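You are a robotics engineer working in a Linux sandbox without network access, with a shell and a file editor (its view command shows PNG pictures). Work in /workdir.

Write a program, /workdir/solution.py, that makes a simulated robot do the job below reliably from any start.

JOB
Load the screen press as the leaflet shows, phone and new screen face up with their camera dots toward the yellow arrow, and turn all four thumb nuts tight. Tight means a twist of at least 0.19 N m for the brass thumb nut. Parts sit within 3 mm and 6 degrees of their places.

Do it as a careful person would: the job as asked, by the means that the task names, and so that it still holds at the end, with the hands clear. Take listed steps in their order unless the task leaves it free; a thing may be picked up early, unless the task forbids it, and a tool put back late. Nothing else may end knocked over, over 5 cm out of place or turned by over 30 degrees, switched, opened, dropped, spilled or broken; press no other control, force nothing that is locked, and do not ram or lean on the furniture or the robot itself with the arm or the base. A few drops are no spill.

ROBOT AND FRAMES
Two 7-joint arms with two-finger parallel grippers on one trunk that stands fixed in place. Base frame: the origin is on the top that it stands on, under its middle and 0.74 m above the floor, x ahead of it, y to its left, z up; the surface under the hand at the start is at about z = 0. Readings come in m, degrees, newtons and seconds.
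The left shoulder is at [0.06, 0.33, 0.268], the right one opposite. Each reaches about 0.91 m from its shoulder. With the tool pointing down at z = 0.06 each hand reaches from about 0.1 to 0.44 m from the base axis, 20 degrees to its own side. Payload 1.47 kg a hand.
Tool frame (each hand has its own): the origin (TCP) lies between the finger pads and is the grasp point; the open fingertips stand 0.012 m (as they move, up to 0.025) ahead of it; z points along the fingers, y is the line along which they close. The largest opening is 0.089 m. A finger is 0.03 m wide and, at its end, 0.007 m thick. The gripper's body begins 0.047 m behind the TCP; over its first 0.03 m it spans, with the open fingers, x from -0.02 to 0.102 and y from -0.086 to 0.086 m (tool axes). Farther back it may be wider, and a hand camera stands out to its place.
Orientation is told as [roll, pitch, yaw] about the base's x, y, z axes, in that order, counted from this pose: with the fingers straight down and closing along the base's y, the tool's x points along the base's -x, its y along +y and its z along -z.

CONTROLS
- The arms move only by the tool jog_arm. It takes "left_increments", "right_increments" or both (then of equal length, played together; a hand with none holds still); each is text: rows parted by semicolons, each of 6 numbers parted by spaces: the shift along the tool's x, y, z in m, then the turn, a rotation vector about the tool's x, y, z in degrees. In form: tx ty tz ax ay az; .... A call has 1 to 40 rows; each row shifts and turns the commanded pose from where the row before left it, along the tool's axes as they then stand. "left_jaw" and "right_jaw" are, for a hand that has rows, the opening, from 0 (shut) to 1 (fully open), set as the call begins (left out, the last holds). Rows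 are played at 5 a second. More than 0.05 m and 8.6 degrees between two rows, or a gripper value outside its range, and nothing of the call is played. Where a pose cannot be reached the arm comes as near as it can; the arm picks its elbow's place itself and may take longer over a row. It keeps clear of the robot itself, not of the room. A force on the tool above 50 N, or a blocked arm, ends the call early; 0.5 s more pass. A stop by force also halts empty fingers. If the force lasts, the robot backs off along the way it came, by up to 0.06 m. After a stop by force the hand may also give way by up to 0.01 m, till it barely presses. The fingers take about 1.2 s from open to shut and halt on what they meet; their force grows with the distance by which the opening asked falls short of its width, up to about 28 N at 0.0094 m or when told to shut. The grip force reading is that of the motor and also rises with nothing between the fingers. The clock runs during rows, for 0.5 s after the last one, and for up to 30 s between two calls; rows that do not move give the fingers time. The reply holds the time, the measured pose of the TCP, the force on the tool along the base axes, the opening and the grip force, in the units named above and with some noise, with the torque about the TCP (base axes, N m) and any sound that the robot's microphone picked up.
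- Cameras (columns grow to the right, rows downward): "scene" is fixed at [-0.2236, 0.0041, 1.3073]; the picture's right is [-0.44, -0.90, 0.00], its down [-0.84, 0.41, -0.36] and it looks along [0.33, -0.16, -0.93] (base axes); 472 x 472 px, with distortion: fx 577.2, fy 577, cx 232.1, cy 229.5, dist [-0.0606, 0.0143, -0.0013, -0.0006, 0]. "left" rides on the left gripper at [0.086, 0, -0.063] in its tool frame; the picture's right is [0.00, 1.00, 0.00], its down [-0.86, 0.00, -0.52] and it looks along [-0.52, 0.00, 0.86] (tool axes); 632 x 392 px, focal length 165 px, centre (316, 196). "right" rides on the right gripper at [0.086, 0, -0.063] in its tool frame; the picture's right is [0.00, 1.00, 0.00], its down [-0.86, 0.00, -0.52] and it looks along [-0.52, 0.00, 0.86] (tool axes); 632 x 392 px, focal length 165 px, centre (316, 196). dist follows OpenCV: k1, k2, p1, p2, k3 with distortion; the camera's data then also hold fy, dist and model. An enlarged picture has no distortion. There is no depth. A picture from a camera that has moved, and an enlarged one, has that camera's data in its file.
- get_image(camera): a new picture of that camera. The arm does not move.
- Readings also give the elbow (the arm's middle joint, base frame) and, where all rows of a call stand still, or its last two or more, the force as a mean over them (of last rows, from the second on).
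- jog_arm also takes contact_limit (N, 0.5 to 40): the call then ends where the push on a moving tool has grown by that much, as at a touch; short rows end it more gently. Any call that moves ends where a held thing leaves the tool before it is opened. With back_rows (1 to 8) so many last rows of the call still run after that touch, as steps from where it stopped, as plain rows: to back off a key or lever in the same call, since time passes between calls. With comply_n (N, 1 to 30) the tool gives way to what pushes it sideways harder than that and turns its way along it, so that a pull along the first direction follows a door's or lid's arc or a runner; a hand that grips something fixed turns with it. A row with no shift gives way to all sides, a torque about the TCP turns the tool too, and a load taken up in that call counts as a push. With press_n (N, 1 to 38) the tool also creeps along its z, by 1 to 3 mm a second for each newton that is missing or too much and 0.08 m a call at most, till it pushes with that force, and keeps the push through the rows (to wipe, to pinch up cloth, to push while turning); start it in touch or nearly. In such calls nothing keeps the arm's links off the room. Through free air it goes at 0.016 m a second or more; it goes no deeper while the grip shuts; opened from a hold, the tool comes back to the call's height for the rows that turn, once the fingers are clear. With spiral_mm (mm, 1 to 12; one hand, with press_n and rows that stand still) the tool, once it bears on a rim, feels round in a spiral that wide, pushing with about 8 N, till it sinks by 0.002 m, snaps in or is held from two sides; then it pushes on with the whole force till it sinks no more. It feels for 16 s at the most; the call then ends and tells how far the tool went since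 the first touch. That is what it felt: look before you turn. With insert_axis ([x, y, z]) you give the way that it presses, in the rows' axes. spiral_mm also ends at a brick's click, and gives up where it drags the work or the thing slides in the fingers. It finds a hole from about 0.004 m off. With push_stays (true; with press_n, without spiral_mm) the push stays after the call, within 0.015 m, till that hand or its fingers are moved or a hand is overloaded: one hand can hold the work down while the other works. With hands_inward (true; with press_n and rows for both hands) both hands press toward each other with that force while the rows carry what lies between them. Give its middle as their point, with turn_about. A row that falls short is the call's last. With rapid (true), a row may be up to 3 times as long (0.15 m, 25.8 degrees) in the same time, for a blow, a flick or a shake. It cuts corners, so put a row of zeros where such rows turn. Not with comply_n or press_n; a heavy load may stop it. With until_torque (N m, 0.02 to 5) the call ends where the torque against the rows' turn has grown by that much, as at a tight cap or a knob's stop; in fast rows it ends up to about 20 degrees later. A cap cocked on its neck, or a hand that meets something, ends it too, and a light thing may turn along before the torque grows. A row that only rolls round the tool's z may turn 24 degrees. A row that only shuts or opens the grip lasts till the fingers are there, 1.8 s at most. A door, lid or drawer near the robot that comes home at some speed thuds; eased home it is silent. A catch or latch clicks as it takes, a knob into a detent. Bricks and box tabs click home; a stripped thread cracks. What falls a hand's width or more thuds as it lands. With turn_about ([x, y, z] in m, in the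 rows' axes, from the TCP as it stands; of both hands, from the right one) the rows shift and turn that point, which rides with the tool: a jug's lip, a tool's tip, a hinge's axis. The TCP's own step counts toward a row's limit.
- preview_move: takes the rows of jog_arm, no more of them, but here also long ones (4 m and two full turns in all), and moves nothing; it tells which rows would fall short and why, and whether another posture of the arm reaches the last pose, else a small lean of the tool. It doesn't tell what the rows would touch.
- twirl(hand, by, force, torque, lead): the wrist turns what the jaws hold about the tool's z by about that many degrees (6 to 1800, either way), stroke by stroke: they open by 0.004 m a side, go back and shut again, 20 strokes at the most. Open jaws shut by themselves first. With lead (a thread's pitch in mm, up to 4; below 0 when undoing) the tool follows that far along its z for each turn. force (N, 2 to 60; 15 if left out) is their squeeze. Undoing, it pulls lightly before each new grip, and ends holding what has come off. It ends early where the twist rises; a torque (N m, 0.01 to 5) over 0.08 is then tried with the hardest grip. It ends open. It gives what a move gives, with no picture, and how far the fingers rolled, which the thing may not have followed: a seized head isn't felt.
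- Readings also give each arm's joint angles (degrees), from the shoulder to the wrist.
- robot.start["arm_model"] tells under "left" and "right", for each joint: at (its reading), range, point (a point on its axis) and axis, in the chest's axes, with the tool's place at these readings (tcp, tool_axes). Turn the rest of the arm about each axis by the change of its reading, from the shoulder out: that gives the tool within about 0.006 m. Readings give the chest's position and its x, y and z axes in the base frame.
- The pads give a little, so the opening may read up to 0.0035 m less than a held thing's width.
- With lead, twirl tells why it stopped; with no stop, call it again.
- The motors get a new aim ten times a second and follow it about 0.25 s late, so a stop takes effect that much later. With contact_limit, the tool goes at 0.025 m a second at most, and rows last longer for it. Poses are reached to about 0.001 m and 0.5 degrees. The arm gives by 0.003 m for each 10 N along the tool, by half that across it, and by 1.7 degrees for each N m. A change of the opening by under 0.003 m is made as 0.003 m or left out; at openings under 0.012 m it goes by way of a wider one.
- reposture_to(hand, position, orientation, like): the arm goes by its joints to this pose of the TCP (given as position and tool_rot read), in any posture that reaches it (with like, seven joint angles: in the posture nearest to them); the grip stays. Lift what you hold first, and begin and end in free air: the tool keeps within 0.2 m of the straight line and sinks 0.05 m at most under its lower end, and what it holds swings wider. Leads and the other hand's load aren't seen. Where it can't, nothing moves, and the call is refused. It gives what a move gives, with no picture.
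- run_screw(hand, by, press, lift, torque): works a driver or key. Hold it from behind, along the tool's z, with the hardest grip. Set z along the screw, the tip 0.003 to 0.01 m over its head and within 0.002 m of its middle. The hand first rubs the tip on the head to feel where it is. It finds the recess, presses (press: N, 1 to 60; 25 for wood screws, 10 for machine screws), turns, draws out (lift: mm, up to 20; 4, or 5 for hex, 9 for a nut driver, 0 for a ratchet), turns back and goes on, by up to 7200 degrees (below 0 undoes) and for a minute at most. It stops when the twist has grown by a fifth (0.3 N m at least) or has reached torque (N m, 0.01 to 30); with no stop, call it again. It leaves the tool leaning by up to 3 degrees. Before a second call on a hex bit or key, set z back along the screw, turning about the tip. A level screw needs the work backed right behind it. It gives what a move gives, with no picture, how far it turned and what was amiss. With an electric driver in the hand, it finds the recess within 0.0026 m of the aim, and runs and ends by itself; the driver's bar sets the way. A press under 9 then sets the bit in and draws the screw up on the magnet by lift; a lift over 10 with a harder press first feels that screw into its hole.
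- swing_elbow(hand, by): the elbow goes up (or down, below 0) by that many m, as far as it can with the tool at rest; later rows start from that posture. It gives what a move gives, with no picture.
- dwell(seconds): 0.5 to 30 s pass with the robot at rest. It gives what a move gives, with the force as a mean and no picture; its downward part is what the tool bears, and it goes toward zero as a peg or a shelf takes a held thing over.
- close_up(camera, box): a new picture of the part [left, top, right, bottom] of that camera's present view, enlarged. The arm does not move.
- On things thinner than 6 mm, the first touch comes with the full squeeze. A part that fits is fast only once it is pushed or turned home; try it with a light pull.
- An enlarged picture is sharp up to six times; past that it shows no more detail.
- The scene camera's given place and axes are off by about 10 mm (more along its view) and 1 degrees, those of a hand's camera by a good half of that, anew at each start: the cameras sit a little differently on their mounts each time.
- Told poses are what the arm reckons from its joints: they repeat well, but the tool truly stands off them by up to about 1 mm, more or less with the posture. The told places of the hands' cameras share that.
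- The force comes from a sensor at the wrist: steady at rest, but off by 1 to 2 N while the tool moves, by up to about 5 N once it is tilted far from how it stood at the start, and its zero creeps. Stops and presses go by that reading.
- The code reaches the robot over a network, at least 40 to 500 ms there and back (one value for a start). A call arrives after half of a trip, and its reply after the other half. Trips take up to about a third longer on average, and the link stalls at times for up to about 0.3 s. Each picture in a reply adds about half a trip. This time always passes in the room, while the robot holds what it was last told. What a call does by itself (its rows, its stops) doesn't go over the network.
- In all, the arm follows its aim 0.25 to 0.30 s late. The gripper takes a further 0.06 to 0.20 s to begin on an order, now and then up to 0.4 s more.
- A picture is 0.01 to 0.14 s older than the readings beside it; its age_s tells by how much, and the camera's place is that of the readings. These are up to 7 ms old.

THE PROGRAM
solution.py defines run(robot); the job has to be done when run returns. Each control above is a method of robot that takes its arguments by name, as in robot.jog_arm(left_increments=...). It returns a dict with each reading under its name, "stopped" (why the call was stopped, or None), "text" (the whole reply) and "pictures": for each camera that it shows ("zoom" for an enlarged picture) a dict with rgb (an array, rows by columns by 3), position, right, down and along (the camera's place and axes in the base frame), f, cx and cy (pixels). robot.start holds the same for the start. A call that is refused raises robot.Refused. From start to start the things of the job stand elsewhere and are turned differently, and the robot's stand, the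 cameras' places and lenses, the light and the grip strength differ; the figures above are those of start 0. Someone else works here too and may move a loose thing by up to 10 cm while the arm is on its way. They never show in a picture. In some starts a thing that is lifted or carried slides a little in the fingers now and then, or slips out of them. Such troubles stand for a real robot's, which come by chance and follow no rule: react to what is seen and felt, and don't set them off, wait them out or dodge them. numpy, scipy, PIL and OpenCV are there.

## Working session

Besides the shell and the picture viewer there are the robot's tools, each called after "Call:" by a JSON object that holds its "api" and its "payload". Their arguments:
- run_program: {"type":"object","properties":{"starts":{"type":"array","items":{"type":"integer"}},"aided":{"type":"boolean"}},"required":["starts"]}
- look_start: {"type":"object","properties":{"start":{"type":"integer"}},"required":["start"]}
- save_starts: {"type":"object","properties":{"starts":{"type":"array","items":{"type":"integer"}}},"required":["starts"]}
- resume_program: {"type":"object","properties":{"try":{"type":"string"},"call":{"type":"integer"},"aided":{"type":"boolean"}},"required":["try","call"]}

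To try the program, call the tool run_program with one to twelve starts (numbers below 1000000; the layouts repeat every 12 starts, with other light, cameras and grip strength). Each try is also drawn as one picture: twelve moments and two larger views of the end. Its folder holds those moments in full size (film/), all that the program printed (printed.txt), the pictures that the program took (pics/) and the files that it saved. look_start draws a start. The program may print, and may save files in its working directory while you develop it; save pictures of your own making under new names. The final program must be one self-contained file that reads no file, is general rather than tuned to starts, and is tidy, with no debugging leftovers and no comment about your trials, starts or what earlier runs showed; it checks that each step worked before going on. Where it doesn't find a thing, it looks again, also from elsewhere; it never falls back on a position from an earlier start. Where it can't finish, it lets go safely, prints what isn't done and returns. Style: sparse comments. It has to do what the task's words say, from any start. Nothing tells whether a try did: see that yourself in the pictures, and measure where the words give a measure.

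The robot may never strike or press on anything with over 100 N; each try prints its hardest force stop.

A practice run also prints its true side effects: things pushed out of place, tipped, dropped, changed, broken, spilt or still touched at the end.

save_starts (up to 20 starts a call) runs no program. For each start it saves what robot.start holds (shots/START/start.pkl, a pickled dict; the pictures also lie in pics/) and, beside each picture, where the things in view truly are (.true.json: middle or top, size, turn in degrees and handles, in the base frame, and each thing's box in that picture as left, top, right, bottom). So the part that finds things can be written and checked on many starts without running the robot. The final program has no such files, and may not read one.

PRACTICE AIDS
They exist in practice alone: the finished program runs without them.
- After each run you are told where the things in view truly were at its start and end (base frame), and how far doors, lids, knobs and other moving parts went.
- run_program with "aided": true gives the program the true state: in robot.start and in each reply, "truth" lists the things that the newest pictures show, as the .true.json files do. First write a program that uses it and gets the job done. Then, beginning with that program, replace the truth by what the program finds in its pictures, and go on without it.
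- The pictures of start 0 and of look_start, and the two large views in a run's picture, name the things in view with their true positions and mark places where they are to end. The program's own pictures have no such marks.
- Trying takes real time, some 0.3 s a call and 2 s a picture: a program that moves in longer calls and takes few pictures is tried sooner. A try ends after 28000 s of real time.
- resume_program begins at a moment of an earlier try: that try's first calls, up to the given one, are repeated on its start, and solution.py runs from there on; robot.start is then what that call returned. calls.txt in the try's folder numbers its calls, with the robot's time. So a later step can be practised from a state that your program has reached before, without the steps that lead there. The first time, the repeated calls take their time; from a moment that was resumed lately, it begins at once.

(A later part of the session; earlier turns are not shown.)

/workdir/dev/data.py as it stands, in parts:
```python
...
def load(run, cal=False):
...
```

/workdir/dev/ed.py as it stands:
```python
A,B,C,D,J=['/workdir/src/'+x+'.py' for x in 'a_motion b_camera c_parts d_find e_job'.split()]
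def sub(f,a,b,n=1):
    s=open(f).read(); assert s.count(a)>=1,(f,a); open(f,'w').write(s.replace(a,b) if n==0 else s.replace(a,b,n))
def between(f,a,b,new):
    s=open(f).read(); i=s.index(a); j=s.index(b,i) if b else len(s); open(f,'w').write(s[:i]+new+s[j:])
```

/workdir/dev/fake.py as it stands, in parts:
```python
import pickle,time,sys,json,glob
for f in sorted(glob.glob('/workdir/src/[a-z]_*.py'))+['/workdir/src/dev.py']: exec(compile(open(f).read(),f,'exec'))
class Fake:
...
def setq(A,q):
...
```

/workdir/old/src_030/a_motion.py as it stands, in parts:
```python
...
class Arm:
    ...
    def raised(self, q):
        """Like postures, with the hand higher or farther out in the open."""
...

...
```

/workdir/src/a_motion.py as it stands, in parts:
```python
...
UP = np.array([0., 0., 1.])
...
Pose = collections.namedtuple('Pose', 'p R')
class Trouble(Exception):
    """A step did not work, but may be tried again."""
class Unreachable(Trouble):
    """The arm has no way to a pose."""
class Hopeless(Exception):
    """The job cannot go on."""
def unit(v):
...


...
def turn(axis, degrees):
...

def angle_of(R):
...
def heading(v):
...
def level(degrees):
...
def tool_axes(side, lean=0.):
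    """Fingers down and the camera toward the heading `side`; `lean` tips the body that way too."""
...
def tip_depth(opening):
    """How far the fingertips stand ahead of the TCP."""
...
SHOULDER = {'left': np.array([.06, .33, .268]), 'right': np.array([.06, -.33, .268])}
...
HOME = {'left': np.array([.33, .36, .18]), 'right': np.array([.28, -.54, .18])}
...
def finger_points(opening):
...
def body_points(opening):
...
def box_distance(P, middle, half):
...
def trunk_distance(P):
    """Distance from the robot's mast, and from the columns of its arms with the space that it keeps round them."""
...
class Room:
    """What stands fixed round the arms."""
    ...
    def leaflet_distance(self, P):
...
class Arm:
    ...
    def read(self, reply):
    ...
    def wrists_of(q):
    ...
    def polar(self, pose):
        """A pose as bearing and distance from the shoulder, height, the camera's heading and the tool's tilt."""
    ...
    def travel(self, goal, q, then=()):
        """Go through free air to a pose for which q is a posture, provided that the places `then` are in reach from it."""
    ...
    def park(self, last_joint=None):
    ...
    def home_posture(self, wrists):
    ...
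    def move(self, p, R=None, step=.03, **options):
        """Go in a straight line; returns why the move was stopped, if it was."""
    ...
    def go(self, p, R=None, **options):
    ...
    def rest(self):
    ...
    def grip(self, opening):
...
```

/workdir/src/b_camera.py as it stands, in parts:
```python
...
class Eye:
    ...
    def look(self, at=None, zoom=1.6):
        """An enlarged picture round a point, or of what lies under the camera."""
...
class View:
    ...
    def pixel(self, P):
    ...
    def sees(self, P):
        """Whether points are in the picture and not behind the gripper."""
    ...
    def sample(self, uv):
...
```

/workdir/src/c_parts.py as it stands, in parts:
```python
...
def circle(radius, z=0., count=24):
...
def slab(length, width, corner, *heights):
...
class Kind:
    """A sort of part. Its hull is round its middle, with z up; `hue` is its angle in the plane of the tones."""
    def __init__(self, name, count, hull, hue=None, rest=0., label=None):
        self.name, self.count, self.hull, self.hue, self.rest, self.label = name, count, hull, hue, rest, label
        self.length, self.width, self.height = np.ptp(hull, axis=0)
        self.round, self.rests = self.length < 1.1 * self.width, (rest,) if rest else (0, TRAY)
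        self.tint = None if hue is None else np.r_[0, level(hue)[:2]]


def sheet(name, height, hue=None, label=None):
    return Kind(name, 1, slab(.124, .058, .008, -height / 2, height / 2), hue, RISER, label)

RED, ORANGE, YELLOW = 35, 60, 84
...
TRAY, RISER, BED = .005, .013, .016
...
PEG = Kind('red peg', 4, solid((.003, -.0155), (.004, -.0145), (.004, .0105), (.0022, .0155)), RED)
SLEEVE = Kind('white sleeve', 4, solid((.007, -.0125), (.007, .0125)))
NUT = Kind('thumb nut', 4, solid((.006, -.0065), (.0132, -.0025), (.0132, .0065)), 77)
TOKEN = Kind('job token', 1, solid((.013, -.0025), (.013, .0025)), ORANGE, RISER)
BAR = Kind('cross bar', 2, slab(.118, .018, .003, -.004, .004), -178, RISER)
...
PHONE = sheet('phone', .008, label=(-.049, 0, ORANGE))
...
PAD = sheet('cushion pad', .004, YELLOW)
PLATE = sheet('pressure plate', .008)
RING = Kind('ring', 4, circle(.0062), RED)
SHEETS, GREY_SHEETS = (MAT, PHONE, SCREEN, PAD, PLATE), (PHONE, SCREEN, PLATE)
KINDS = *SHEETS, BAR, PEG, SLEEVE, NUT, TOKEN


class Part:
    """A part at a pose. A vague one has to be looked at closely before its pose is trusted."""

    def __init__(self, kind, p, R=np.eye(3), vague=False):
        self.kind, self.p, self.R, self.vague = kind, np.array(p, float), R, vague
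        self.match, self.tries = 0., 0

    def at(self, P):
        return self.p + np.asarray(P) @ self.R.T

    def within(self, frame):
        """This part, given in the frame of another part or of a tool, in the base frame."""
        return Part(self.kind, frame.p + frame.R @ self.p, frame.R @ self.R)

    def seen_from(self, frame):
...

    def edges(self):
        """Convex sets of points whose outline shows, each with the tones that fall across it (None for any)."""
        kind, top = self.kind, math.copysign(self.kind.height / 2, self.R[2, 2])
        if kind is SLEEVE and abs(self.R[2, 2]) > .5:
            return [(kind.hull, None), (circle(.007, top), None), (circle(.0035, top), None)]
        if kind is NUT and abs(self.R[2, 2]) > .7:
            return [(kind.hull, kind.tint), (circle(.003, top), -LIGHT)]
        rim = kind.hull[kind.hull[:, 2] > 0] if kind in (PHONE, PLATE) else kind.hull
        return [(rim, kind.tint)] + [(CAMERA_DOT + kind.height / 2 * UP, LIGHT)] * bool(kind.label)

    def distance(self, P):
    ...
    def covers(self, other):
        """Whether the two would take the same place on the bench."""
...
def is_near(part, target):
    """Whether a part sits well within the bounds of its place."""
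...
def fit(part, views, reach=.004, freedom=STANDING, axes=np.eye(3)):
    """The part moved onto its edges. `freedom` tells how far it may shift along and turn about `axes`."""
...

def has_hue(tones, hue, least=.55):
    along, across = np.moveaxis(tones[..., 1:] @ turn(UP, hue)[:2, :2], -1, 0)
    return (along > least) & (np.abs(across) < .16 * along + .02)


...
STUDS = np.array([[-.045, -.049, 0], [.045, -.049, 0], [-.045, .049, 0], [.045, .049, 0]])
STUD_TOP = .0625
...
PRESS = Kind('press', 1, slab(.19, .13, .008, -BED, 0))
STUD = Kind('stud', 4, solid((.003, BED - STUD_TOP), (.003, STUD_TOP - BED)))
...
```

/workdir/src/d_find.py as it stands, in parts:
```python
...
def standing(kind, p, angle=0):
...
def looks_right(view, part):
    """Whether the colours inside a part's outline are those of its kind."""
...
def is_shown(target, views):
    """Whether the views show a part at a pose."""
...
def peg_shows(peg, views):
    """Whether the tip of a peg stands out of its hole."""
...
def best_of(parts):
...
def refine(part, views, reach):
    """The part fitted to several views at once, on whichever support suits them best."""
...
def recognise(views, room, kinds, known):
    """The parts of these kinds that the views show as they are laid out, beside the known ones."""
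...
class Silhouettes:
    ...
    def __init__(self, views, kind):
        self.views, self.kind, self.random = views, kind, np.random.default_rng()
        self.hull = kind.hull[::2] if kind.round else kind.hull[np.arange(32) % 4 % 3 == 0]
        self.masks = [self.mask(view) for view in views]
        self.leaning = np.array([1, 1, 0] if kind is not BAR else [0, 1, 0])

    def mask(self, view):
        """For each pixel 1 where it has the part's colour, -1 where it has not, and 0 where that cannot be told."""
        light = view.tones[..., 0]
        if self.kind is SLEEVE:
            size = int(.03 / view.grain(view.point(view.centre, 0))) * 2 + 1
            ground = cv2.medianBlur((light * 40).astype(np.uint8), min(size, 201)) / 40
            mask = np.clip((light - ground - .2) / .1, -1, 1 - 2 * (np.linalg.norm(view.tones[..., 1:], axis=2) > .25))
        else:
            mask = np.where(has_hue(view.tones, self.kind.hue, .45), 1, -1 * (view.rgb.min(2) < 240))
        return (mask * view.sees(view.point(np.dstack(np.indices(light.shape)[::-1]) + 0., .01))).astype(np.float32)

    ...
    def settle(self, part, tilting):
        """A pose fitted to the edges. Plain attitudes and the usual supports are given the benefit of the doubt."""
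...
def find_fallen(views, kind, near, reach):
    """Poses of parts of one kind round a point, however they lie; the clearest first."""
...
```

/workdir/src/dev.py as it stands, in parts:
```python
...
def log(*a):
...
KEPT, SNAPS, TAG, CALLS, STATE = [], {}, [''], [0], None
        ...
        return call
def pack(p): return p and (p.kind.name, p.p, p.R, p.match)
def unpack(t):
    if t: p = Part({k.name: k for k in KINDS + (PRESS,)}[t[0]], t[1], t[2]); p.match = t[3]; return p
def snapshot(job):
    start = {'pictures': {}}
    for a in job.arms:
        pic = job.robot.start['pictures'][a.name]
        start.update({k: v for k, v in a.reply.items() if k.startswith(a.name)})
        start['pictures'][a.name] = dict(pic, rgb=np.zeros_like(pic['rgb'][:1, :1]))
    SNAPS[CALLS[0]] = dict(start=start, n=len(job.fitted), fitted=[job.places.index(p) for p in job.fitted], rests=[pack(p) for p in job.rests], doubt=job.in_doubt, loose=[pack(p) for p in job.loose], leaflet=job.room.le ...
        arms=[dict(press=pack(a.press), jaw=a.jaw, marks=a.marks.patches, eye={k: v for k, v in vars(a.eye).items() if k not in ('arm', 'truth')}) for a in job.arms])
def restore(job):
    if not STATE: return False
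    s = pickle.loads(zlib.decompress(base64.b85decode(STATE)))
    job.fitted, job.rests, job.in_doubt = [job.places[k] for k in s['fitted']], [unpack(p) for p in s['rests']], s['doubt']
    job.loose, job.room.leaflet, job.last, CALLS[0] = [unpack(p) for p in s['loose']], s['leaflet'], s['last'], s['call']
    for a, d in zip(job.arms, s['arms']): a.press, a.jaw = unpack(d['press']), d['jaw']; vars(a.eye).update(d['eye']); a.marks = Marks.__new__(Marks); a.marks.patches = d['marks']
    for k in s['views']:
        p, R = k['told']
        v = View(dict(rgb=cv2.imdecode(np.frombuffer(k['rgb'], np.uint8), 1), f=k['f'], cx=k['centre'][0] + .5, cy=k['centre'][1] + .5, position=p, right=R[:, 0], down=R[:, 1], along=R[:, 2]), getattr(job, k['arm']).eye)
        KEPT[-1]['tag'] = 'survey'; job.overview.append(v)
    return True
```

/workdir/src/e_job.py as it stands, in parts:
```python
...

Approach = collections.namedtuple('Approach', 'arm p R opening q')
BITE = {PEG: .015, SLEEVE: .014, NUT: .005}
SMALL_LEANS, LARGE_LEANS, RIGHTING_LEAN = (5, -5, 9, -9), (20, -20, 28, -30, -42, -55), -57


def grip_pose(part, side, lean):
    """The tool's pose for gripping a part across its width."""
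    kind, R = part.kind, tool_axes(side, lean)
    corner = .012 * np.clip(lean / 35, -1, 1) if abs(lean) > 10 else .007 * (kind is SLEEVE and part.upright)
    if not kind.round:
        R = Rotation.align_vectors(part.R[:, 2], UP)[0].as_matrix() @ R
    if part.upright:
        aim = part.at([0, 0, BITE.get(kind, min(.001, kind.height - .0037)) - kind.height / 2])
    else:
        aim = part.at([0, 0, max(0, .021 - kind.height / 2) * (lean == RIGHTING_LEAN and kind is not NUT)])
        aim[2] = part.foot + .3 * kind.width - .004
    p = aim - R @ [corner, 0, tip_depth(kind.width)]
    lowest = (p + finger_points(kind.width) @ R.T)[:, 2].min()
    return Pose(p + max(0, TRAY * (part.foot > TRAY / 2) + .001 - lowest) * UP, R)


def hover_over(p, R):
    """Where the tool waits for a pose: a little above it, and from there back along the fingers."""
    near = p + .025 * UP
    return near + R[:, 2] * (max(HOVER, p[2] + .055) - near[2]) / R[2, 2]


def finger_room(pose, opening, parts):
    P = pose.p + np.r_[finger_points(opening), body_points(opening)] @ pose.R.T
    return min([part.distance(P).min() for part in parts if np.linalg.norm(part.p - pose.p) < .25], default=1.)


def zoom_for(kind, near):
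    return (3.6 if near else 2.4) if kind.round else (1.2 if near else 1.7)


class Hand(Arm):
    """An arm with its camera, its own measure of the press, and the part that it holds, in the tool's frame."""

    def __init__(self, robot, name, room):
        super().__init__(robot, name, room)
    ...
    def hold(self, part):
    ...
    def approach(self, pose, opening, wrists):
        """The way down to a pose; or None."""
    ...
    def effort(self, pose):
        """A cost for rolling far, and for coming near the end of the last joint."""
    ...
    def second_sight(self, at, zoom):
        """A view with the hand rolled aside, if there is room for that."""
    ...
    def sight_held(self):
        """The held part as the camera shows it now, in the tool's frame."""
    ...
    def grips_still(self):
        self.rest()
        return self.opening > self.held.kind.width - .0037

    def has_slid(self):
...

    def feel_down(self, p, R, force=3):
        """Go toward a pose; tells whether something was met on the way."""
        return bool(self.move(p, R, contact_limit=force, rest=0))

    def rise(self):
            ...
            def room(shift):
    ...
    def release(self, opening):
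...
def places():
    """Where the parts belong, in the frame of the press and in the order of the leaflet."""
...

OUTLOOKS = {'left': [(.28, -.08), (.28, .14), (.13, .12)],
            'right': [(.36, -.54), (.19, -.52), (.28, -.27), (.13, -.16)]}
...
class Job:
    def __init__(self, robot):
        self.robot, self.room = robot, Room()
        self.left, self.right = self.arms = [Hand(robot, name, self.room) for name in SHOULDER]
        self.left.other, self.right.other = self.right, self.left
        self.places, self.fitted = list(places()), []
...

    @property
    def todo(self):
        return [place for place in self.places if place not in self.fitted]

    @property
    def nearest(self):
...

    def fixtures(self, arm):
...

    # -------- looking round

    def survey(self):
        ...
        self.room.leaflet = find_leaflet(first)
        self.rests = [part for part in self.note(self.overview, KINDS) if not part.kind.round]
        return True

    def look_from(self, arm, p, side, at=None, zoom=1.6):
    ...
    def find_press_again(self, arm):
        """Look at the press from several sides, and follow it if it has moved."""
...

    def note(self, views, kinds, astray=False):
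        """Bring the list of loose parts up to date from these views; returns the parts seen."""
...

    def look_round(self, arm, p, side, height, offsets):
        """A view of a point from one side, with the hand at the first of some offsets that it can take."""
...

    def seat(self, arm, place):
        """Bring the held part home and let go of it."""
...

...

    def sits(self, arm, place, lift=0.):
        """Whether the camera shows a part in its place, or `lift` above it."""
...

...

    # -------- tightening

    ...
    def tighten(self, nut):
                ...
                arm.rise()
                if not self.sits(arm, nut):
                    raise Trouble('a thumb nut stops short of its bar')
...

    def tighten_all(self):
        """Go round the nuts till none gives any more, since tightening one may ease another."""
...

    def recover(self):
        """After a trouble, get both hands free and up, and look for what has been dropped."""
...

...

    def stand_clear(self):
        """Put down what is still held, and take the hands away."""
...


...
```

View /workdir/v/a.png

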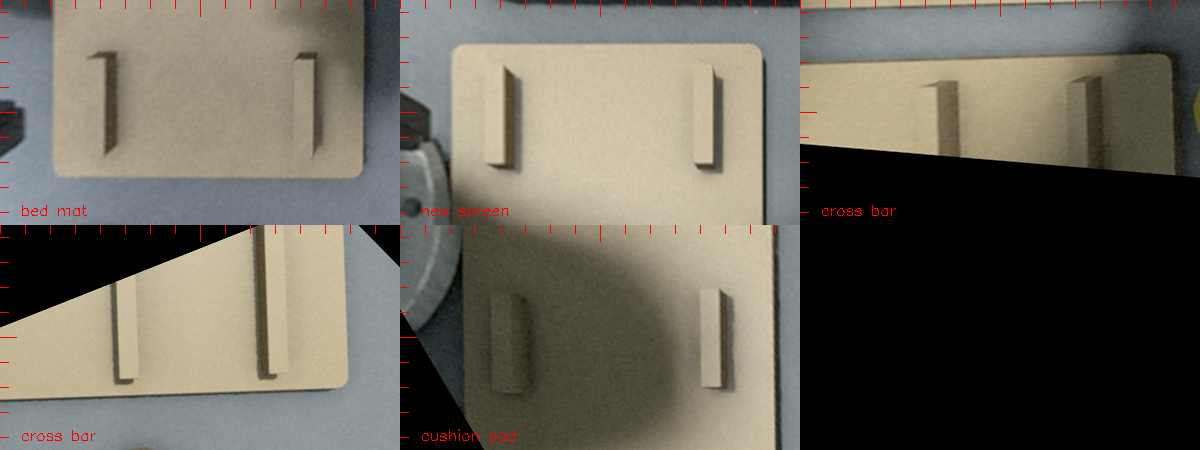

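```bash
cd /workdir && cat > dev/e1.py <<'EOF'
exec(open('dev/ed.py').read())
# ---- parts
sub(C, """        self.tint = None if hue is None else np.r_[0, level(hue)[:2]]
""", """        self.tint = None if hue is None else np.r_[0, level(hue)[:2]]
        ends = hull[hull[:, 1] > self.width / 2 - 1e-6]
        line = np.linspace(ends.min(0), ends.max(0), 25)
        self.flanks = np.array([line * UP if self.round else line * [1, s, 0] + self.height / 2 * UP for s in (1, -1)])
""")
sub(C, """RING = Kind('ring', 4, circle(.0062), RED)
""", """RING = Kind('ring', 4, circle(.0062), RED)
RIB = Kind('rib', 2, slab(.04, .008, .001, TRAY - RISER, 0))
BOARD = Kind('tray', 1, slab(.124, .054, .004, -TRAY, 0))
""")
sub(C, '''    """A part at a pose. A vague one has to be looked at closely before its pose is trusted."""

    def __init__(self, kind, p, R=np.eye(3), vague=False):
        self.kind, self.p, self.R, self.vague = kind, np.array(p, float), R, vague
''', '''    """A part at a pose."""

    def __init__(self, kind, p, R=np.eye(3)):
        self.kind, self.p, self.R = kind, np.array(p, float), R
''')
sub(C, """    def edges(self):""", """    @property
    def top(self):
        return self.at(self.kind.hull)[:, 2].max()

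    def edges(self):""")
sub(C, "if kind in (PHONE, PLATE) else kind.hull", "if kind in (PHONE, PLATE, BAR) else kind.hull")
sub(C, "def has_hue(tones, hue, least=.55):", "def has_hue(tones, hue, least=.55, spread=.16):")
sub(C, "(np.abs(across) < .16 * along + .02)", "(np.abs(across) < spread * along + .02)")
sub(D, """        self.hull = kind.hull[::2] if kind.round else kind.hull[np.arange(32) % 4 % 3 == 0]
""", """        self.hull = kind.hull[::2] if kind.round else kind.hull[np.arange(32) % 4 % 3 == 0][8 * (kind is BAR):]
""")
sub(D, """            mask = np.where(has_hue(view.tones, self.kind.hue, .45), 1, -1 * (view.rgb.min(2) < 240))
""", """            spread = .16 if self.kind in (NUT, TOKEN, PAD) else .3
            mask = np.where(has_hue(view.tones, self.kind.hue, .45, spread), 1, -1 * (view.rgb.min(2) < 240))
""")

# ---- grips
between(J, "Approach = collections", "def hover_over", '''Approach = collections.namedtuple('Approach', 'arm p R opening q')
GRIP_HEIGHTS = {PEG: .015, SLEEVE: .014, NUT: .005}
SMALL_LEANS, LARGE_LEANS = (5, -5, 9, -9), (0, 9, -9, 20, -20, 28, -30, -42, -55)
FINGER = .03
HAND_BOXES = np.array([[[0, 0, -.06], [.022, .052, .018]], [[0, 0, -.15], [.034, .052, .06]],
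                       [[.085, 0, -.088], [.02, .018, .038]], [[-.03, 0, -.1], [.025, .015, .02]]])


def lowest_point(pose, opening):
    return (pose.p + finger_points(opening) @ pose.R.T)[:, 2].min()


def span(held):
    """The width of a part between the fingers."""
    return np.ptp(held.at(held.kind.hull)[:, 1])


def bites(held):
    """Whether the pads reach far enough over the flanks of a part between them."""
    P = held.at(held.kind.flanks)
    depth = np.minimum(tip_depth(span(held)) - P[..., 2], FINGER / 2 - np.abs(P[..., 0])).max(1).min()
    return depth > min(.0022, held.kind.height / 4)


def squared(held):
    """A part as the closing fingers line it up."""
    x, y, z = held.R.T
    if not held.kind.round:
        x, y = unit(x * [1, 0, 1]), np.array([0, np.sign(y[1]), 0])
        z = np.cross(x, y)
    elif abs(z[1]) > .7:
        y, z = np.array([1, 0, 0]), np.array([0, np.sign(z[1]), 0])
    else:
        y, z = np.array([0, 1, 0]), unit(z * [1, 0, 1])
    return Part(held.kind, held.p * [1, 0, 1], np.array([np.cross(y, z), y, z], float).T)


def grip_pose(part, R, aim, corner, floor):
    """The pose that brings the closed fingertips, `corner` off their middle, to a point, or as near as the floor allows."""
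    width = span(part.seen_from(Pose(aim, R)))
    p = aim - R @ [corner, 0, tip_depth(width)]
    return Pose(p + max(0, floor + .0007 - lowest_point(Pose(p, R), width)) * UP, R)


def plain_grips(part, leans, floor):
    """Poses, each with a cost, for gripping a part that is more or less the right way up."""
    kind, axis = part.kind, heading(part.R[:, 0])
    height = GRIP_HEIGHTS.get(kind, min(.001, kind.height - .0037)) - kind.height / 2
    sides = range(0, 360, 15) if kind.round else (axis, axis + 180)
    shifts = (0, .018, -.018, .036, -.036) if part.astray and not kind.round else (0,)
    roll = math.degrees(math.atan2(part.R[2, 1], part.R[2, 2]))
    for side, lean, shift, share in itertools.product(sides, leans, shifts, (0, .5, 1) if abs(roll) > 3 else (0,)):
        slope = Rotation.align_vectors(turn(part.R[:, 0], -share * roll) @ part.R[:, 2], UP)[0].as_matrix()
        R = tool_axes(side, lean) if kind.round else slope @ tool_axes(side, lean)
        corner = .012 * np.clip(lean / 35, -1, 1) if abs(lean) > 10 else .007 * (kind is SLEEVE)
        yield abs(lean) / 10 + abs(shift) * 80 + share, grip_pose(part, R, part.at([shift, 0, height]), corner, floor)


def low_grip(part, side, lean, ahead, depth):
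    """A pose with the lowest point of the fingertips `ahead` of a part's middle and up to `depth` under it."""
    aim = part.p + ahead * level(side) - depth * UP
    return grip_pose(part, tool_axes(side, lean), aim, FINGER / 2 * np.sign(lean), part.foot)


def righting_grips(part):
    """Slanting grips by which a toppled part can be given a quarter turn toward standing, and be set down so."""
    turns = range(0, 360, 15) if part.R[2, 2] < -.7 else (0,) if part.kind in (PEG, NUT) else (0, 180)
    for rising, lean in itertools.product(heading(part.R[:, 2]) + np.array(turns), (35, -55)):
        end = ((part.at(part.kind.hull) - part.p) @ level(rising)).min()
        aheads = end + FINGER * math.cos(math.radians(lean)) + np.arange(.001, -.009, -.001)
        poses = (low_grip(part, rising + 180 * (lean < 0), lean, ahead * np.sign(lean), .02) for ahead in aheads)
        yield from ((0, pose) for pose in itertools.islice((pose for pose in poses if bites(part.seen_from(pose))), 1))


def lifting_grips(part):
    """Grips, across it or from end to end, by which a toppled part can be taken out of a tight spot."""
    turns = range(0, 360, 30 if part.R[2, 2] < -.7 else 90)
    for angle, lean, ahead in itertools.product(turns, (0, 15, -15, 30, -30), (0, .006, -.006, .012, -.012, .019, -.019)):
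        yield abs(lean) / 15 + abs(ahead) * 100 + (angle % 180 > 0), low_grip(part, heading(part.R[:, 2]) + angle, lean, ahead, .006)


''')
between(J, "def finger_room", "def zoom_for", '''def finger_room(pose, opening, parts):
    """The least distance between a hand and some parts."""
    parts = [part for part in parts if np.linalg.norm(part.p - pose.p) < .25]
    P = pose.p + np.r_[finger_points(opening), body_points(opening)] @ pose.R.T
    gaps = [part.distance(P).min() for part in parts]
    for part in parts:
        if part.kind.round and part.top > .02:
            gaps.append(box_distance((part.at(part.kind.hull[::4]) - pose.p)[:, None] @ pose.R, *HAND_BOXES.swapaxes(0, 1)).min())
    return min(gaps, default=1.)


''')
sub(J, "        return self.opening > self.held.kind.width - .0037\n", "        return self.opening > self.jaw + .0022\n")
sub(J, '''    def feel_down(self, p, R, force=3):
        """Go toward a pose; tells whether something was met on the way."""
        return bool(self.move(p, R, contact_limit=force, rest=0))
''', '''    def feel_down(self, p, R, force=3, step=.03):
        """Go toward a pose; tells whether something was met on the way."""
        return bool(self.move(p, R, step, contact_limit=force, rest=0))
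''')

between(J, "OUTLOOKS = ", "    # -------- looking round", '''def supports(rest):
    """The two ribs that a flat part is laid out on, and the piece of tray under them."""
    apart, x = .03 if rest.kind is BAR else .042, rest.R[:, 0]
    middle = rest.p * [1, 1, 0]
    ribs = [Part(RIB, middle + s * apart * x + RISER * UP, rest.R @ turn(UP, 90)) for s in (-1, 1)]
    return ribs + [Part(BOARD, middle + TRAY * UP, rest.R)] * (rest.kind is not BAR)


Clue = collections.namedtuple('Clue', 'kind p reach tries')
CLOSE, WIDE = .07, .16
OUTLOOKS = {'left': [(.28, -.08), (.28, .14), (.13, .12)],
            'right': [(.36, -.54), (.19, -.52), (.28, -.27), (.13, -.16)]}
GUIDE_TOPS = {PEG: BED, TOKEN: BED + .012, SLEEVE: STUD_TOP, BAR: STUD_TOP, NUT: STUD_TOP}
TWIST, THREAD, SLIDE = .27, .006, .007


class Job:
    def __init__(self, robot):
        self.robot, self.room, self.random = robot, Room(), np.random.default_rng()
        self.left, self.right = self.arms = [Hand(robot, name, self.room) for name in SHOULDER]
        self.left.other, self.right.other = self.right, self.left
        self.places, self.fitted = list(places()), []
        self.overview, self.rests = [], []
        self.loose, self.clues, self.dismissed = [], [], []
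        self.blocked, self.missed = [], []
        self.last_seen, self.searches, self.in_doubt = {}, collections.Counter(), False

    @property
    def todo(self):
        return [place for place in self.places if place not in self.fitted]

    def lacks(self, kind):
        """How many parts of a kind are still to be found."""
        return sum(place.kind is kind for place in self.todo) - sum(part.kind is kind for part in self.loose)

    def hands_for(self, p):
        return sorted(self.arms, key=lambda arm: np.linalg.norm(p - SHOULDER[arm.name]) + .05 * (arm is self.right))

    def fixtures(self, arm):
        return [arm.press] + [part.within(arm.press) for part in [Part(STUD, stud) for stud in STUDS] + self.fitted]

    def obstacles(self, arm):
        return self.loose + self.fixtures(arm) + [part for rest in self.rests for part in supports(rest)]

    def landing(self, arm, place):
        """Where a part comes to rest when it is put in its place; a nut stops on the end of its thread."""
        target = place.within(arm.press)
        target.p[2] += THREAD * (place.kind is NUT)
        return target

''')
sub(J, """        self.rests = [part for part in self.note(self.overview, KINDS) if not part.kind.round]
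        return True
""", """        self.loose = recognise(self.overview, self.room, KINDS, self.fixtures(self.left))
        self.rests = [standing(part.kind, part.p, heading(part.R[:, 0])) for part in self.loose if not part.kind.round]
        log('survey', {kind.name: self.lacks(kind) for kind in KINDS if self.lacks(kind)})  #DEV
""")

between(J, "    def note(self", "    def seat(self", '''    def look_round(self, arm, p, side, height, offsets, zoom=1.6):
        """A view of a point from about one side, with the hand at the first of some offsets that it can take."""
        for angle, offset in itertools.product(side + np.array([0, 35, -35]), offsets):
            view = self.look_from(arm, np.r_[p[:2], height] + offset * level(angle), angle, p, zoom)
            if view:
                return view
        return []

    def look_about(self, p, *stance):
        """Views of a point from three sides, by the nearer hand and, if that gets too few, by the other."""
        views = []
        for arm in self.hands_for(p):
            if len(views) < 2:
                sides = heading(p - SHOULDER[arm.name]) + self.random.uniform(-15, 15) + np.array([60, 180, 300])
                views += [view for side in sides for view in self.look_round(arm, p, side, *stance)]
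        return views

    def is_new(self, part):
        """Whether a find is none of the known parts, and lies where a part can lie."""
        known = self.loose + self.dismissed + self.fixtures(self.left)
        return (min(self.room.distance(part.p), trunk_distance(part.p * [1, 1, 0])) > -.003
                and all(old.distance(part.p) > (.002 if old.kind is part.kind else -.001)
                        for old in known if old.kind is not STUD))

    def follow_up(self, clue):
        """Look where a part may be: a wide look gives closer clues, a close one gives the part."""
        kind, wide = clue.kind, clue.reach > CLOSE
        TAG[0] = ('search ' if wide else 'over ') + kind.name  #DEV
        if wide:
            views = self.look_about(clue.p * [1, 1, 0], .18, (-.06, -.01, -.11, .04))
        else:
            views = self.look_about(clue.p, max(.13, clue.p[2] + .09), (0, -.04, .03, -.08), zoom_for(kind, False))
        found = find_fallen(views, kind, clue.p, clue.reach) if views else []
        log(TAG[0], clue.p.round(3), len(views), 'call', CALLS[0], [(part.p.round(4), part.R[:, 2].round(2), round(part.match, 2), self.is_new(part)) for part in found if part.match > .35])  #DEV
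        self.clues = [other for other in self.clues if other is not clue]
        for part in found[::-1] if wide else found:
            if wide and part.match > .4 and self.is_new(part):
                self.clues.insert(0, Clue(kind, part.p, CLOSE, clue.tries))
            elif not wide and part.match > (.5 if kind.round else .45) and self.is_new(part) and self.lacks(kind) > 0:
                part.tries = clue.tries
                self.loose.append(part)

    def expect(self, kind, p, tries=0):
        """Note that a part should lie at a point, or else somewhere round it."""
        self.last_seen[kind] = p
        self.clues[:0] = [Clue(kind, p, reach, tries) for reach in (CLOSE, WIDE)]

    def mislay(self, part, reason):
        """Stop trusting the pose of a part; returns the trouble to be raised."""
        self.loose.remove(part)
        self.expect(part.kind, part.p, part.tries)
        return Trouble(reason % part.kind.name)

    def search(self, kind):
        """Go over the whole bench for a missing part, beginning where one was last seen."""
        self.searches[kind] += 1
        if self.searches[kind] > 2:
            raise Hopeless('no %s is to be found where it can be gripped' % kind.name)
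        if self.searches[kind] > 1:
            self.dismissed = []
        start = self.last_seen.get(kind, HOME['right'])
        spots = [np.array([x, y, 0]) for x in (0, .19, .38) for y in np.arange(-.7, .5, .19)]
        spots.sort(key=lambda p: np.linalg.norm((p - start)[:2]))
        self.clues = [Clue(kind, p, WIDE, 0) for p in [start] + spots]

    # -------- planning

    def ranked(self, arm, options, wrists):
        """The ways to those of some (cost, pose, opening) that an arm can take, the cheaper ones first."""
        for _, (p, R), opening in sorted(options, key=lambda option: option[0] + arm.effort(option[1])):
            if not any(way.arm is arm and np.linalg.norm(way.p - p) < .012 and angle_of(way.R.T @ R) < 6 for way in self.blocked):
                yield from filter(None, [arm.approach(Pose(p, R), opening, wrists)])

    def placings(self, arm, held, target, others, wrists):
        """The ways to bring a held part to a pose, those with most room for the fingers first."""
        kind, width, options = held.kind, span(held), []
        flips = (0, 180) if kind in (SLEEVE, TOKEN) or target.toppled else (0,)
        safe_fall = {PEG: .002, SLEEVE: .003}.get(target.upright and kind, .012)
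        for angle, flip in itertools.product(range(0, 360, 10 if kind.round else 360 if kind.label else 180), flips):
            R = turn(UP, angle) @ target.R @ turn([1, 0, 0], flip) @ held.R.T
            fall = max(0, -lowest_point(Pose(target.p - R @ held.p, R), width))
            if R[2, 2] < -.4 and fall < safe_fall:
                pose = Pose(target.p - R @ held.p + fall * UP, R)
                gap = min(finger_room(pose, width + slack, others) for slack in (0, .005))
                if gap > .0008:
                    options.append((-min(gap, .007) * 1000, pose, width + .005))
        return self.ranked(arm, options, wrists)

    def seatings(self, arm, held, place):
        others = [part for part in self.fixtures(arm)[1:] if place.kind.round or part.kind.round]
        if abs(held.R[2, 2]) > .97:
            yield from self.placings(arm, held, self.landing(arm, place), others, arm.usual)

    def grips(self, arm, part, poses, wrists, least_gap):
        """The ways to grip a part by some (cost, pose). Poses like one that has missed come last."""
        others = [other for other in self.obstacles(arm) if other is not part and other.top > part.foot + .0015
                  and (part.astray or other.kind is not BOARD)]
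        options = []
        for cost, pose in poses:
            held = part.seen_from(pose)
            if bites(held):
                gap, slack = max((min(finger_room(pose, span(held) + slack, others), slack / 2), slack)
                                 for slack in (.013, .008, .005)[:2 + part.astray])
                misses = sum(np.linalg.norm(way.p - pose.p) < .01 and abs(way.R[:, 0] @ pose.R[:, 0]) > .92 for way in self.missed)
                if gap > least_gap:
                    options.append((cost - gap * 1000 + 4 * misses, pose, span(held) + slack))
        return self.ranked(arm, options, wrists)

    def floor_under(self, part):
        """How low the fingertips may go beside a part."""
        layers = [other.top for other in self.loose + self.fixtures(self.left)
                  if other.kind in (PRESS, *SHEETS) and other.top < part.foot + .0015 and other.covers(part)]
        return max([TRAY * (part.foot > TRAY / 2)] + layers)

    def grip_plans(self, part, place):
        """The ways to grip a part: first those by which it can go straight to its place, or can be stood up."""
        arms, floor, least_gap = self.hands_for(part.p), self.floor_under(part), -.002 if part.astray else .0025
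        choices = [(arm, arm.usual) for arm in arms] + [(arm, arm.unusual) for arm in arms]
        if not part.toppled:
            for leans, (arm, wrists) in itertools.product([(0,), SMALL_LEANS], choices[:3]):
                for way in itertools.islice(self.grips(arm, part, plain_grips(part, leans, floor), wrists, .002), 8):
                    if not place or part.tilted or any(self.seatings(arm, squared(part.seen_from(way)), place)):
                        yield way
        elif not any(np.linalg.norm((way.p - part.p)[:2]) < .05 for way in self.missed):
            for arm, wrists in choices:
                yield from self.grips(arm, part, righting_grips(part), wrists, .002)
        poses = list(lifting_grips(part) if part.toppled else plain_grips(part, LARGE_LEANS, floor))
        for arm, wrists in choices:
            yield from self.grips(arm, part, poses, wrists, least_gap)

    def reach(self, ways, what):
        """Go above the first of some ways that the robot can take."""
        for way in itertools.islice(ways, 40):
            arm = way.arm
            arm.other.park()
            if arm.held is None and abs(arm.jaw - way.opening) > .002:
                arm.grip(way.opening)
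            try:
                arm.travel(Pose(hover_over(way.p, way.R), way.R), way.q, [way.p + .025 * UP, way.p])
                return way
            except Unreachable:
                self.blocked.append(way)
        raise Unreachable('there is no way to ' + what)

    # -------- picking up

    def examine(self, arm, part):
        """Bring the pose of a part up to date by a look from two sides; returns the views."""
        kind = part.kind
        TAG[0] = 'hover ' + kind.name  #DEV
        views = [arm.eye.look(part.p, zoom_for(kind, False))] + arm.second_sight(part.p, zoom_for(kind, False))
        found = [new for new in recognise(views, self.room, [kind], self.fixtures(arm)) if new.covers(part)]
        seen = best_of(found) if found else refine(part, views, .005)
        log('  seen', arm.name, seen.p.round(4), ((seen.p - part.p) * 1e3).round(1), round(seen.match, 2), len(views), len(found))  #DEV
        if seen.match < .55 or not looks_right(views[0], seen) and not found:
            raise self.mislay(part, 'the %s is not where it was')
        part.p, part.R, part.match = seen.p, seen.R, seen.match
        return views

    def aim_closely(self, way, part, views):
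        """Take a last look at a part from just above; returns the way to grip it, corrected by that."""
        arm, kind = way.arm, part.kind
        arm.go(np.r_[way.p[:2], part.top + .035], way.R)
        TAG[0] = 'near ' + kind.name  #DEV
        view = arm.eye.look(part.p, zoom_for(kind, True))
        check = fit(part, [view], .004, (.01, .01, .0005, 0, 0, .2))
        seen = fit(part, views + [view], .002, (.003, .003, .0005, 0, 0, .1))
        log('  near', arm.polar(arm.pose)[3:].round(), ((check.p - part.p) * 1e3).round(1), round(check.match, 2), ((seen.p - part.p) * 1e3).round(1), round(seen.match, 2), arm.q.round())  #DEV
        if check.match < .45 or np.linalg.norm((check.p - part.p)[:2]) > .003:
            raise self.mislay(part, 'the %s has moved')
        spin = np.eye(3) if kind.round else seen.R @ part.R.T
        way = way._replace(p=seen.p + spin @ (way.p - part.p), R=spin @ way.R)
        part.p, part.R = seen.p, seen.R
        return way

    def pick(self, part, place):
        """Take a part up; returns the hand that holds it. One that lies astray has just been looked at from all sides."""
        kind, views = part.kind, []
        part.tries += 1
        log(kind.name, part.p.round(3), part.R[:, 2].round(2), round(part.match, 2), 'try', part.tries, 'call', CALLS[0])  #DEV
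        for _ in range(4):
            way = self.reach(self.grip_plans(part, place), 'grip the ' + kind.name)
            arm = way.arm
            if part.astray or part.tries > 2:
                arm.go(way.p + .025 * UP, way.R)
                break
            if views and views[0].eye is arm.eye:
                way = self.aim_closely(way, part, views)
                break
            views = self.examine(arm, part)
        else:
            raise Trouble('neither hand gets at the %s' % kind.name)
        self.take(way, part)
        self.loose.remove(part)
        TAG[0] = 'gripped ' + kind.name  #DEV
        if not kind.round:
            arm.first_sight = arm.sight_held()
            self.in_doubt |= arm.press.covers(part) and bool(self.fitted)
        arm.rise()
        return arm

    def take(self, way, part):
        """Go down round a part, feeling for the ground where the fingertips come near it, and close the fingers."""
        arm, p, R = way[:3]
        held = part.seen_from(way)
        width = span(held)
        arm.settle(np.r_[p[:2], arm.p[2]], R, .0004)
        growth = max(0, lowest_point(way, arm.opening) - lowest_point(way, width))
        probing = part.astray and lowest_point(way, width) < part.foot + .002
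        if part.astray: log('  take', arm.name, arm.polar(arm.pose)[3:].round(), (held.p * 1e3).round(1), round(width, 4), round(arm.opening, 4), probing, arm.q.round())  #DEV
        if arm.feel_down(p - (growth + .002) * probing * UP, R, 4, .002 if part.astray else .03):
            rise = arm.p[2] + growth + .0004 - p[2]
            log('   touched', round(rise * 1e3, 1), ((arm.p - p) * 1e3).round(1), arm.force.round(1))  #DEV
            p = p + rise * UP
            held = part.seen_from(Pose(p, R)) if rise > .0015 else held
            if not bites(held):
                self.missed.append(way)
                raise self.mislay(part, 'the fingers meet something beside the %s')
        elif probing:
            p = p + (.0008, 0, -.0012)[part.tries % 3] * UP
        arm.settle(p, R)
        arm.grip(width - (.0065 if part.kind.height < .005 else .0095))
        if not -.004 < arm.opening - width < .0018 + .002 * part.tilted:
            log('   opening', arm.opening)  #DEV
            arm.grip(way.opening)
            self.missed.append(way)
            raise self.mislay(part, 'the fingers do not close on the %s')
        arm.hold(squared(held))

    # -------- setting down

    def free_spots(self, arm, radius):
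        """Patches of bare bench some way apart, those on the arm's side of the press first."""
        spots = np.array([[x, y, 0] for x in np.arange(.18, .44, .02) for y in np.arange(-.66, .26, .02)])
        gaps = [part.distance(spots) for part in self.loose + [arm.press]] + [self.room.leaflet_distance(spots) - .01]
        gaps += [np.linalg.norm(spots - base * [1, 1, 0], axis=1) - .16 for base in SHOULDER.values()]
        middle, used = .7 * HOME[arm.name] + .3 * arm.press.p, [way.p * [1, 1, 0] for way in self.missed]
        for spot in sorted(spots[np.min(gaps, 0) > radius + .01], key=lambda spot: np.linalg.norm(spot - middle)):
            if all(np.linalg.norm(spot - p) > .055 for p in used):
                patch = spot + np.r_[circle(radius * .4), circle(radius)]
                tones = [view.sample(view.pixel(patch)) for view in self.overview if view.sees(patch).all()]
                if any(np.linalg.norm(some[:, 1:], axis=1).max() < .18 for some in tones):
                    used.append(spot)
                    yield spot

    def set_downs(self, arm):
        """The ways to put the held part on a free rest of its size, to stand it on the bench, or else to lay it there."""
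        held, kind, others = arm.held, arm.held.kind, self.obstacles(arm)
        rests = [standing(kind, rest.p, heading(rest.R[:, 0]) + angle) for rest in self.rests for angle in (0, 180)
                 if abs(rest.kind.width - kind.width) < .001 and not any(rest.covers(part) for part in self.loose)]
        rests.sort(key=lambda rest: np.linalg.norm(rest.p - SHOULDER[arm.name]) + 2 * np.linalg.norm(rest.p - arm.press.p))
        spots = list(itertools.islice(self.free_spots(arm, max(.03, kind.length / 2 + .005)), 12))
        for tilt, choosy in ((0, False), (90, True), (90, False), (180, False))[:4 if kind.round else 1]:
            height = (kind.width if tilt == 90 else kind.height) / 2
            targets = rests + [Part(kind, spot + height * UP, turn([0, 1, 0], tilt)) for spot in spots]
            for wrists, target in itertools.product((arm.usual, arm.unusual), targets):
                ways = self.placings(arm, held, target, others, wrists)
                yield from itertools.islice((way for way in ways if not choosy or self.can_right(held.within(way))), 3)

    def can_right(self, part):
        return any(any(self.grips(arm, part, righting_grips(part), arm.usual, .005)) for arm in self.arms)

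    def set_aside(self, arm):
        """Put the held part down, to be gripped anew."""
        kind = arm.held.kind
        way = self.reach(self.set_downs(arm), 'set the %s down' % kind.name)
        arm.go(way.p + .025 * UP, way.R)
        if not arm.feel_down(way.p + .005 * UP, way.R, 3, .004):
            arm.feel_down(way.p - .004 * UP, way.R, 2, .001)
        log('  aside', arm.name, arm.held.within(way).p.round(3), arm.held.within(way).R[:, 2].round(2), arm.polar(arm.pose)[3:].round(), ((arm.p - way.p) * 1e3).round(1), arm.force.round(1), 'call', CALLS[0])  #DEV
        self.expect(kind, arm.held.within(way).p)
        arm.release(way.opening + .003)

''')

between(J, "    def sits(self", "    # -------- tightening", '''    def sits(self, arm, target):
        """Whether the camera shows a part at a pose."""
        TAG[0] = 'check ' + target.kind.name  #DEV
        views = [arm.eye.look(target.p, zoom_for(target.kind, False))]
        return is_shown(target, views) or is_shown(target, views + arm.second_sight(target.p, zoom_for(target.kind, False)))

    def audit(self):
        """Look whether the pegs and the top layer are still in, and whether the next part has gone in by itself."""
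        arm = min(self.arms, key=lambda arm: np.linalg.norm(arm.p - arm.press.p))
        self.find_press_again(arm)
        TAG[0] = 'audit'  #DEV
        views = [view for side in heading(arm.press.R[:, 0]) + np.array([180, 270, 0, 90])
                 for view in self.look_round(arm, arm.press.p, side, .13, (.05, .025, 0))]

        def shown(place):
            target = self.landing(arm, place)
            return peg_shows(target, views) if place.kind is PEG else any(is_shown(target, [view]) for view in views)

        free = not any(place.kind is BAR for place in self.fitted)
        layers = [place for place in self.fitted if place.kind in SHEETS and free]
        out = [place for place in layers[-1:] if not shown(place)]
        pegs = [place for place in self.fitted if place.kind is PEG and not shown(place)]
        if pegs and free:
            self.loose += [place.within(arm.press) for place in layers if place not in out]
            out = layers
        out += pegs
        log('AUDIT', len(views), [(place.kind.name, place.p.round(3)) for place in out])  #DEV
        self.fitted, self.in_doubt = [place for place in self.fitted if place not in out], False
        self.clues += [Clue(place.kind, arm.press.p, WIDE, 0) for place in out]
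        due = self.todo[0]
        if not out and self.lacks(due.kind) > 0 and shown(due):
            self.loose.append(self.landing(arm, due))

''')
sub(J, "                if not self.sits(arm, nut):", "                if not self.sits(arm, nut.within(arm.press)):")

between(J, "    def recover(self", "    def stand_clear", '''    def recover(self, trouble):
        """After a trouble, get both hands free and up, and note what has been dropped."""
        for arm in self.arms:
            if self.fitted and not isinstance(trouble, Unreachable):
                self.in_doubt |= arm.press.distance(arm.p * [1, 1, 0]) < .05
            if arm.held and not arm.grips_still():
                log('LOST', arm.held.kind.name, arm.p)  #DEV
                self.last_seen[arm.held.kind] = arm.p
                self.clues.insert(0, Clue(arm.held.kind, arm.p, WIDE, 0))
                self.in_doubt |= arm.press.distance(arm.p * [1, 1, 0]) < .05
                arm.hold(None)
            arm.rise()
            if arm.held:
                self.set_aside(arm)

    def persist(self, step, *arguments):
        """Try a step till it has worked; returns its result."""
        trouble = None
        for _ in range(10):
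            try:
                if trouble:
                    self.recover(trouble)
                return step(*arguments)
            except (Trouble, self.robot.Refused) as error:
                log('TROUBLE', error)  #DEV
                trouble = error
        raise Hopeless(trouble)

    def fit_part(self, place):
        """Fetch a part and bring it to a place, or to where it can be gripped better."""
        parts = [part for part in self.loose if part.kind is place.kind]
        part = min(parts, key=lambda part: part.tries // 3 + (-.5 if part.astray else part.match < .62) + part.p[1] / 10)
        arm = self.pick(part, place)
        if part.tilted or not any(self.seatings(arm, arm.held, place)):
            return self.set_aside(arm)
        self.seat(arm, place)
        target = self.landing(arm, place)
        if self.sits(arm, target):
            return self.enter(place)
        self.in_doubt = True
        self.expect(place.kind, target.p)

    def enter(self, place):
        """Count a place as filled, a nut once it is tight."""
        if place.kind is NUT:
            self.persist(self.tighten, place)
            if sum(other.kind is NUT for other in self.todo) == 1:
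                self.tighten_all()
        self.fitted.append(place)
        self.blocked, self.missed, self.searches[place.kind] = [], [], 0

    def advance(self):
        """Do the one thing that is due next."""
        due, arm = self.todo[0], self.left
        self.dismissed += [part for part in self.loose if part.tries > 5]
        self.loose = [part for part in self.loose if part.tries <= 5]
        self.clues = [clue for clue in self.clues if self.lacks(clue.kind) > 0]
        home = [(part, place) for part, place in itertools.product(self.loose, self.todo)
                if part.kind is place.kind is due.kind and is_near(part, self.landing(arm, place))]
        strays = [part for part in self.loose if arm.press.distance(part.p * [1, 1, 0]) < .001
                  and (self.in_doubt or part.kind is not due.kind)]
        if self.clues:
            self.follow_up(self.clues[0])
        elif home:
            self.loose.remove(home[0][0])
            self.enter(home[0][1])
        elif strays:
            self.set_aside(self.pick(max(strays, key=lambda part: part.p[2]), None))
        elif self.in_doubt:
            self.audit()
        elif not any(part.kind is due.kind for part in self.loose):
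            self.search(due.kind)
        else:
            self.fit_part(due)

    def work(self):
        if not restore(self):  #DEV
            self.persist(self.survey)  #DEDENT
        for _ in range(10 * len(self.places)):
            snapshot(self)  #DEV
            self.persist(self.advance)
            if not self.todo:
                return
        raise Hopeless('the work makes no headway')

''')
EOF
python dev/e1.py && grep -n "self.last\b\|self.failed\|nearest\|look_for\|vague" src/*.py; sed -n '/def seat(self/,/def lower/p' src/e_job.py
```

```text
    def seat(self, arm, place):
        """Bring the held part home and let go of it."""
        kind = place.kind
        for attempt in range(3):
            way = self.reach(self.seatings(arm, arm.held, place), 'seat the ' + kind.name)
            TAG[0] = 'carried ' + kind.name  #DEV
            slid, moved = arm.has_slid(), not self.press_stands(arm)
            if moved:
                self.find_press_again(arm)
            if slid or moved:
                way = self.reach(self.seatings(arm, arm.held, place), 'seat the ' + kind.name)
            p, R = way.p + .0012 * bool(attempt) * level(180 * attempt + 45), way.R
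            entry = max(GUIDE_TOPS.get(kind, BED + .021) - arm.held.within(way).foot, 0) + SLIDE + .002
            arm.go(p + (entry + .003) * UP, R)
            arm.settle(p + entry * UP, R, .0004)
            if self.lower(arm, p, R):
                log('  seated', round(heading(R[:, 0])), arm.q.round())  #DEV
                return arm.release(way.opening)
            arm.rise()
        raise Trouble('the %s does not go in' % kind.name)

    def lower(self, arm, p, R):
```

```bash
cd /workdir && cat > dev/e2.py <<'EOF'
exec(open('dev/ed.py').read())
sub(J, """        arms, floor, least_gap = self.hands_for(part.p), self.floor_under(part), -.002 if part.astray else .0025
""", """        arms, floor = self.hands_for(part.p), self.floor_under(part)
""")
sub(J, "            yield from self.grips(arm, part, poses, wrists, least_gap)\n", "            yield from self.grips(arm, part, poses, wrists, -.002 if part.astray or part.tries > 2 else .002)\n")
V='/workdir/src/dev.py'
sub(V, "def pack(p): return p and (p.kind.name, p.p, p.R, p.match)", "BYNAME = {k.name: k for k in KINDS + (PRESS,)}\ndef pack(p): return p and (p.kind.name, p.p, p.R, p.match, p.tries)")
sub(V, "p = Part({k.name: k for k in KINDS + (PRESS,)}[t[0]], t[1], t[2]); p.match = t[3]; return p", "p = Part(BYNAME[t[0]], t[1], t[2]); p.match = t[3]; p.tries = t[4] if len(t) > 4 else 0; return p")
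sub(V, "last=job.last, call", "last={k.name: p for k, p in job.last_seen.items()}, clues=[(c.kind.name, *c[1:]) for c in job.clues], places=[pack(p) for p in job.places], call")
sub(V, "    job.fitted, job.rests, job.in_doubt =", "    job.places = [unpack(p) for p in s['places']]\n    job.fitted, job.rests, job.in_doubt =")
sub(V, "job.loose, job.room.leaflet, job.last, CALLS[0] = [unpack(p) for p in s['loose']], s['leaflet'], s['last'], s['call']",
 "job.loose, job.room.leaflet, CALLS[0] = [unpack(p) for p in s['loose']], s['leaflet'], s['call']\n    job.last_seen, job.clues = {BYNAME[k]: p for k, p in s['last'].items()}, [Clue(BYNAME[c[0]], *c[1:]) for c in s['clues']]")
EOF
python dev/e2.py
cat > dev/world.py <<'E'
exec(open('/workdir/dev/data.py').read())
def world(run,call=None):
    S=pickle.load(open(f'/workdir/runs/{run}/snaps.pkl','rb')); s=S[call or sorted(S)[0]]
    job=Job(Fake(0)); job.room.leaflet=s['leaflet']; job.loose=[unpack(p) for p in s['loose']]
    job.rests=[unpack(p) for p in s['rests']]; job.fitted=[job.places[k] for k in s['fitted']]
    for a,d in zip(job.arms,s['arms']): a.press=unpack(d['press']); setq(a,a.home_posture(a.usual))
    V,E=load(run,True); job.overview=[v for v in V if v.tag=='survey']; job.views=V
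    return job
E
cat > dev/t34.py <<'E'
exec(open('dev/world.py').read())
rng=np.random.default_rng(int(sys.argv[2]))
job=world(sys.argv[1])
def lean(w): 
    z=w.R[:,2]; x=w.R[:,0]; return round(math.degrees(math.asin(-x[2])))
for n in range(14):
    kind,tilt=[(PEG,90),(SLEEVE,90),(NUT,90),(NUT,180),(PEG,90),(TOKEN,90),(PEG,90)][n%7]
    while True:
        p=np.r_[rng.uniform([.12,-.6],[.42,.2]),0]; h=(kind.width if tilt==90 else kind.height)/2
        if job.left.press.distance(p)<0: p[2]=BED
        part=Part(kind,p+h*UP,turn(UP,rng.uniform(0,360))@turn([0,1,0],tilt))
        P=part.at(kind.hull)
        if min(o.distance(P).min() for o in job.obstacles(job.left))>-1e-4 and trunk_distance(P).min()>0 and job.room.distance(P).min()>0: break
    t0=time.time(); way=next(job.grip_plans(part,None),None); t1=time.time()
    if not way: print(kind.name,tilt,part.p.round(3),'NO GRIP %.1fs'%(t1-t0)); continue
    arm=way.arm; arm.hold(squared(part.seen_from(way))); setq(arm,way.q)
    put=next(job.set_downs(arm),None); t2=time.time()
    print(kind.name,tilt,part.p.round(3),arm.name,'lean',lean(way),'usual' if arm.wrists_of(way.q) is arm.usual else 'UNUSUAL',(arm.held.p*1e3).round(),'%.1fs'%(t1-t0),'->',put and (arm.held.within(put).p.round(3),arm.held.within(put).R[2,2].round(2),lean(put),round(heading(put.R[:,0])),'usual' if arm.wrists_of(put.q) is arm.usual else 'UNUSUAL',round(arm.held.within(put).foot*1e3,1)),'%.1fs'%(t2-t1))
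    arm.hold(None); setq(arm,arm.home_posture(arm.usual))
E
python dev/t34.py 034_start62 1 2>&1 | sed 's/np.float64//g; s/array//g'
```

```text
Traceback (most recent call last):
  File "/workdir/dev/t34.py", line 3, in <module>
    job=world(sys.argv[1])
  File "<string>", line 3, in world
IndexError: list index out of range
```

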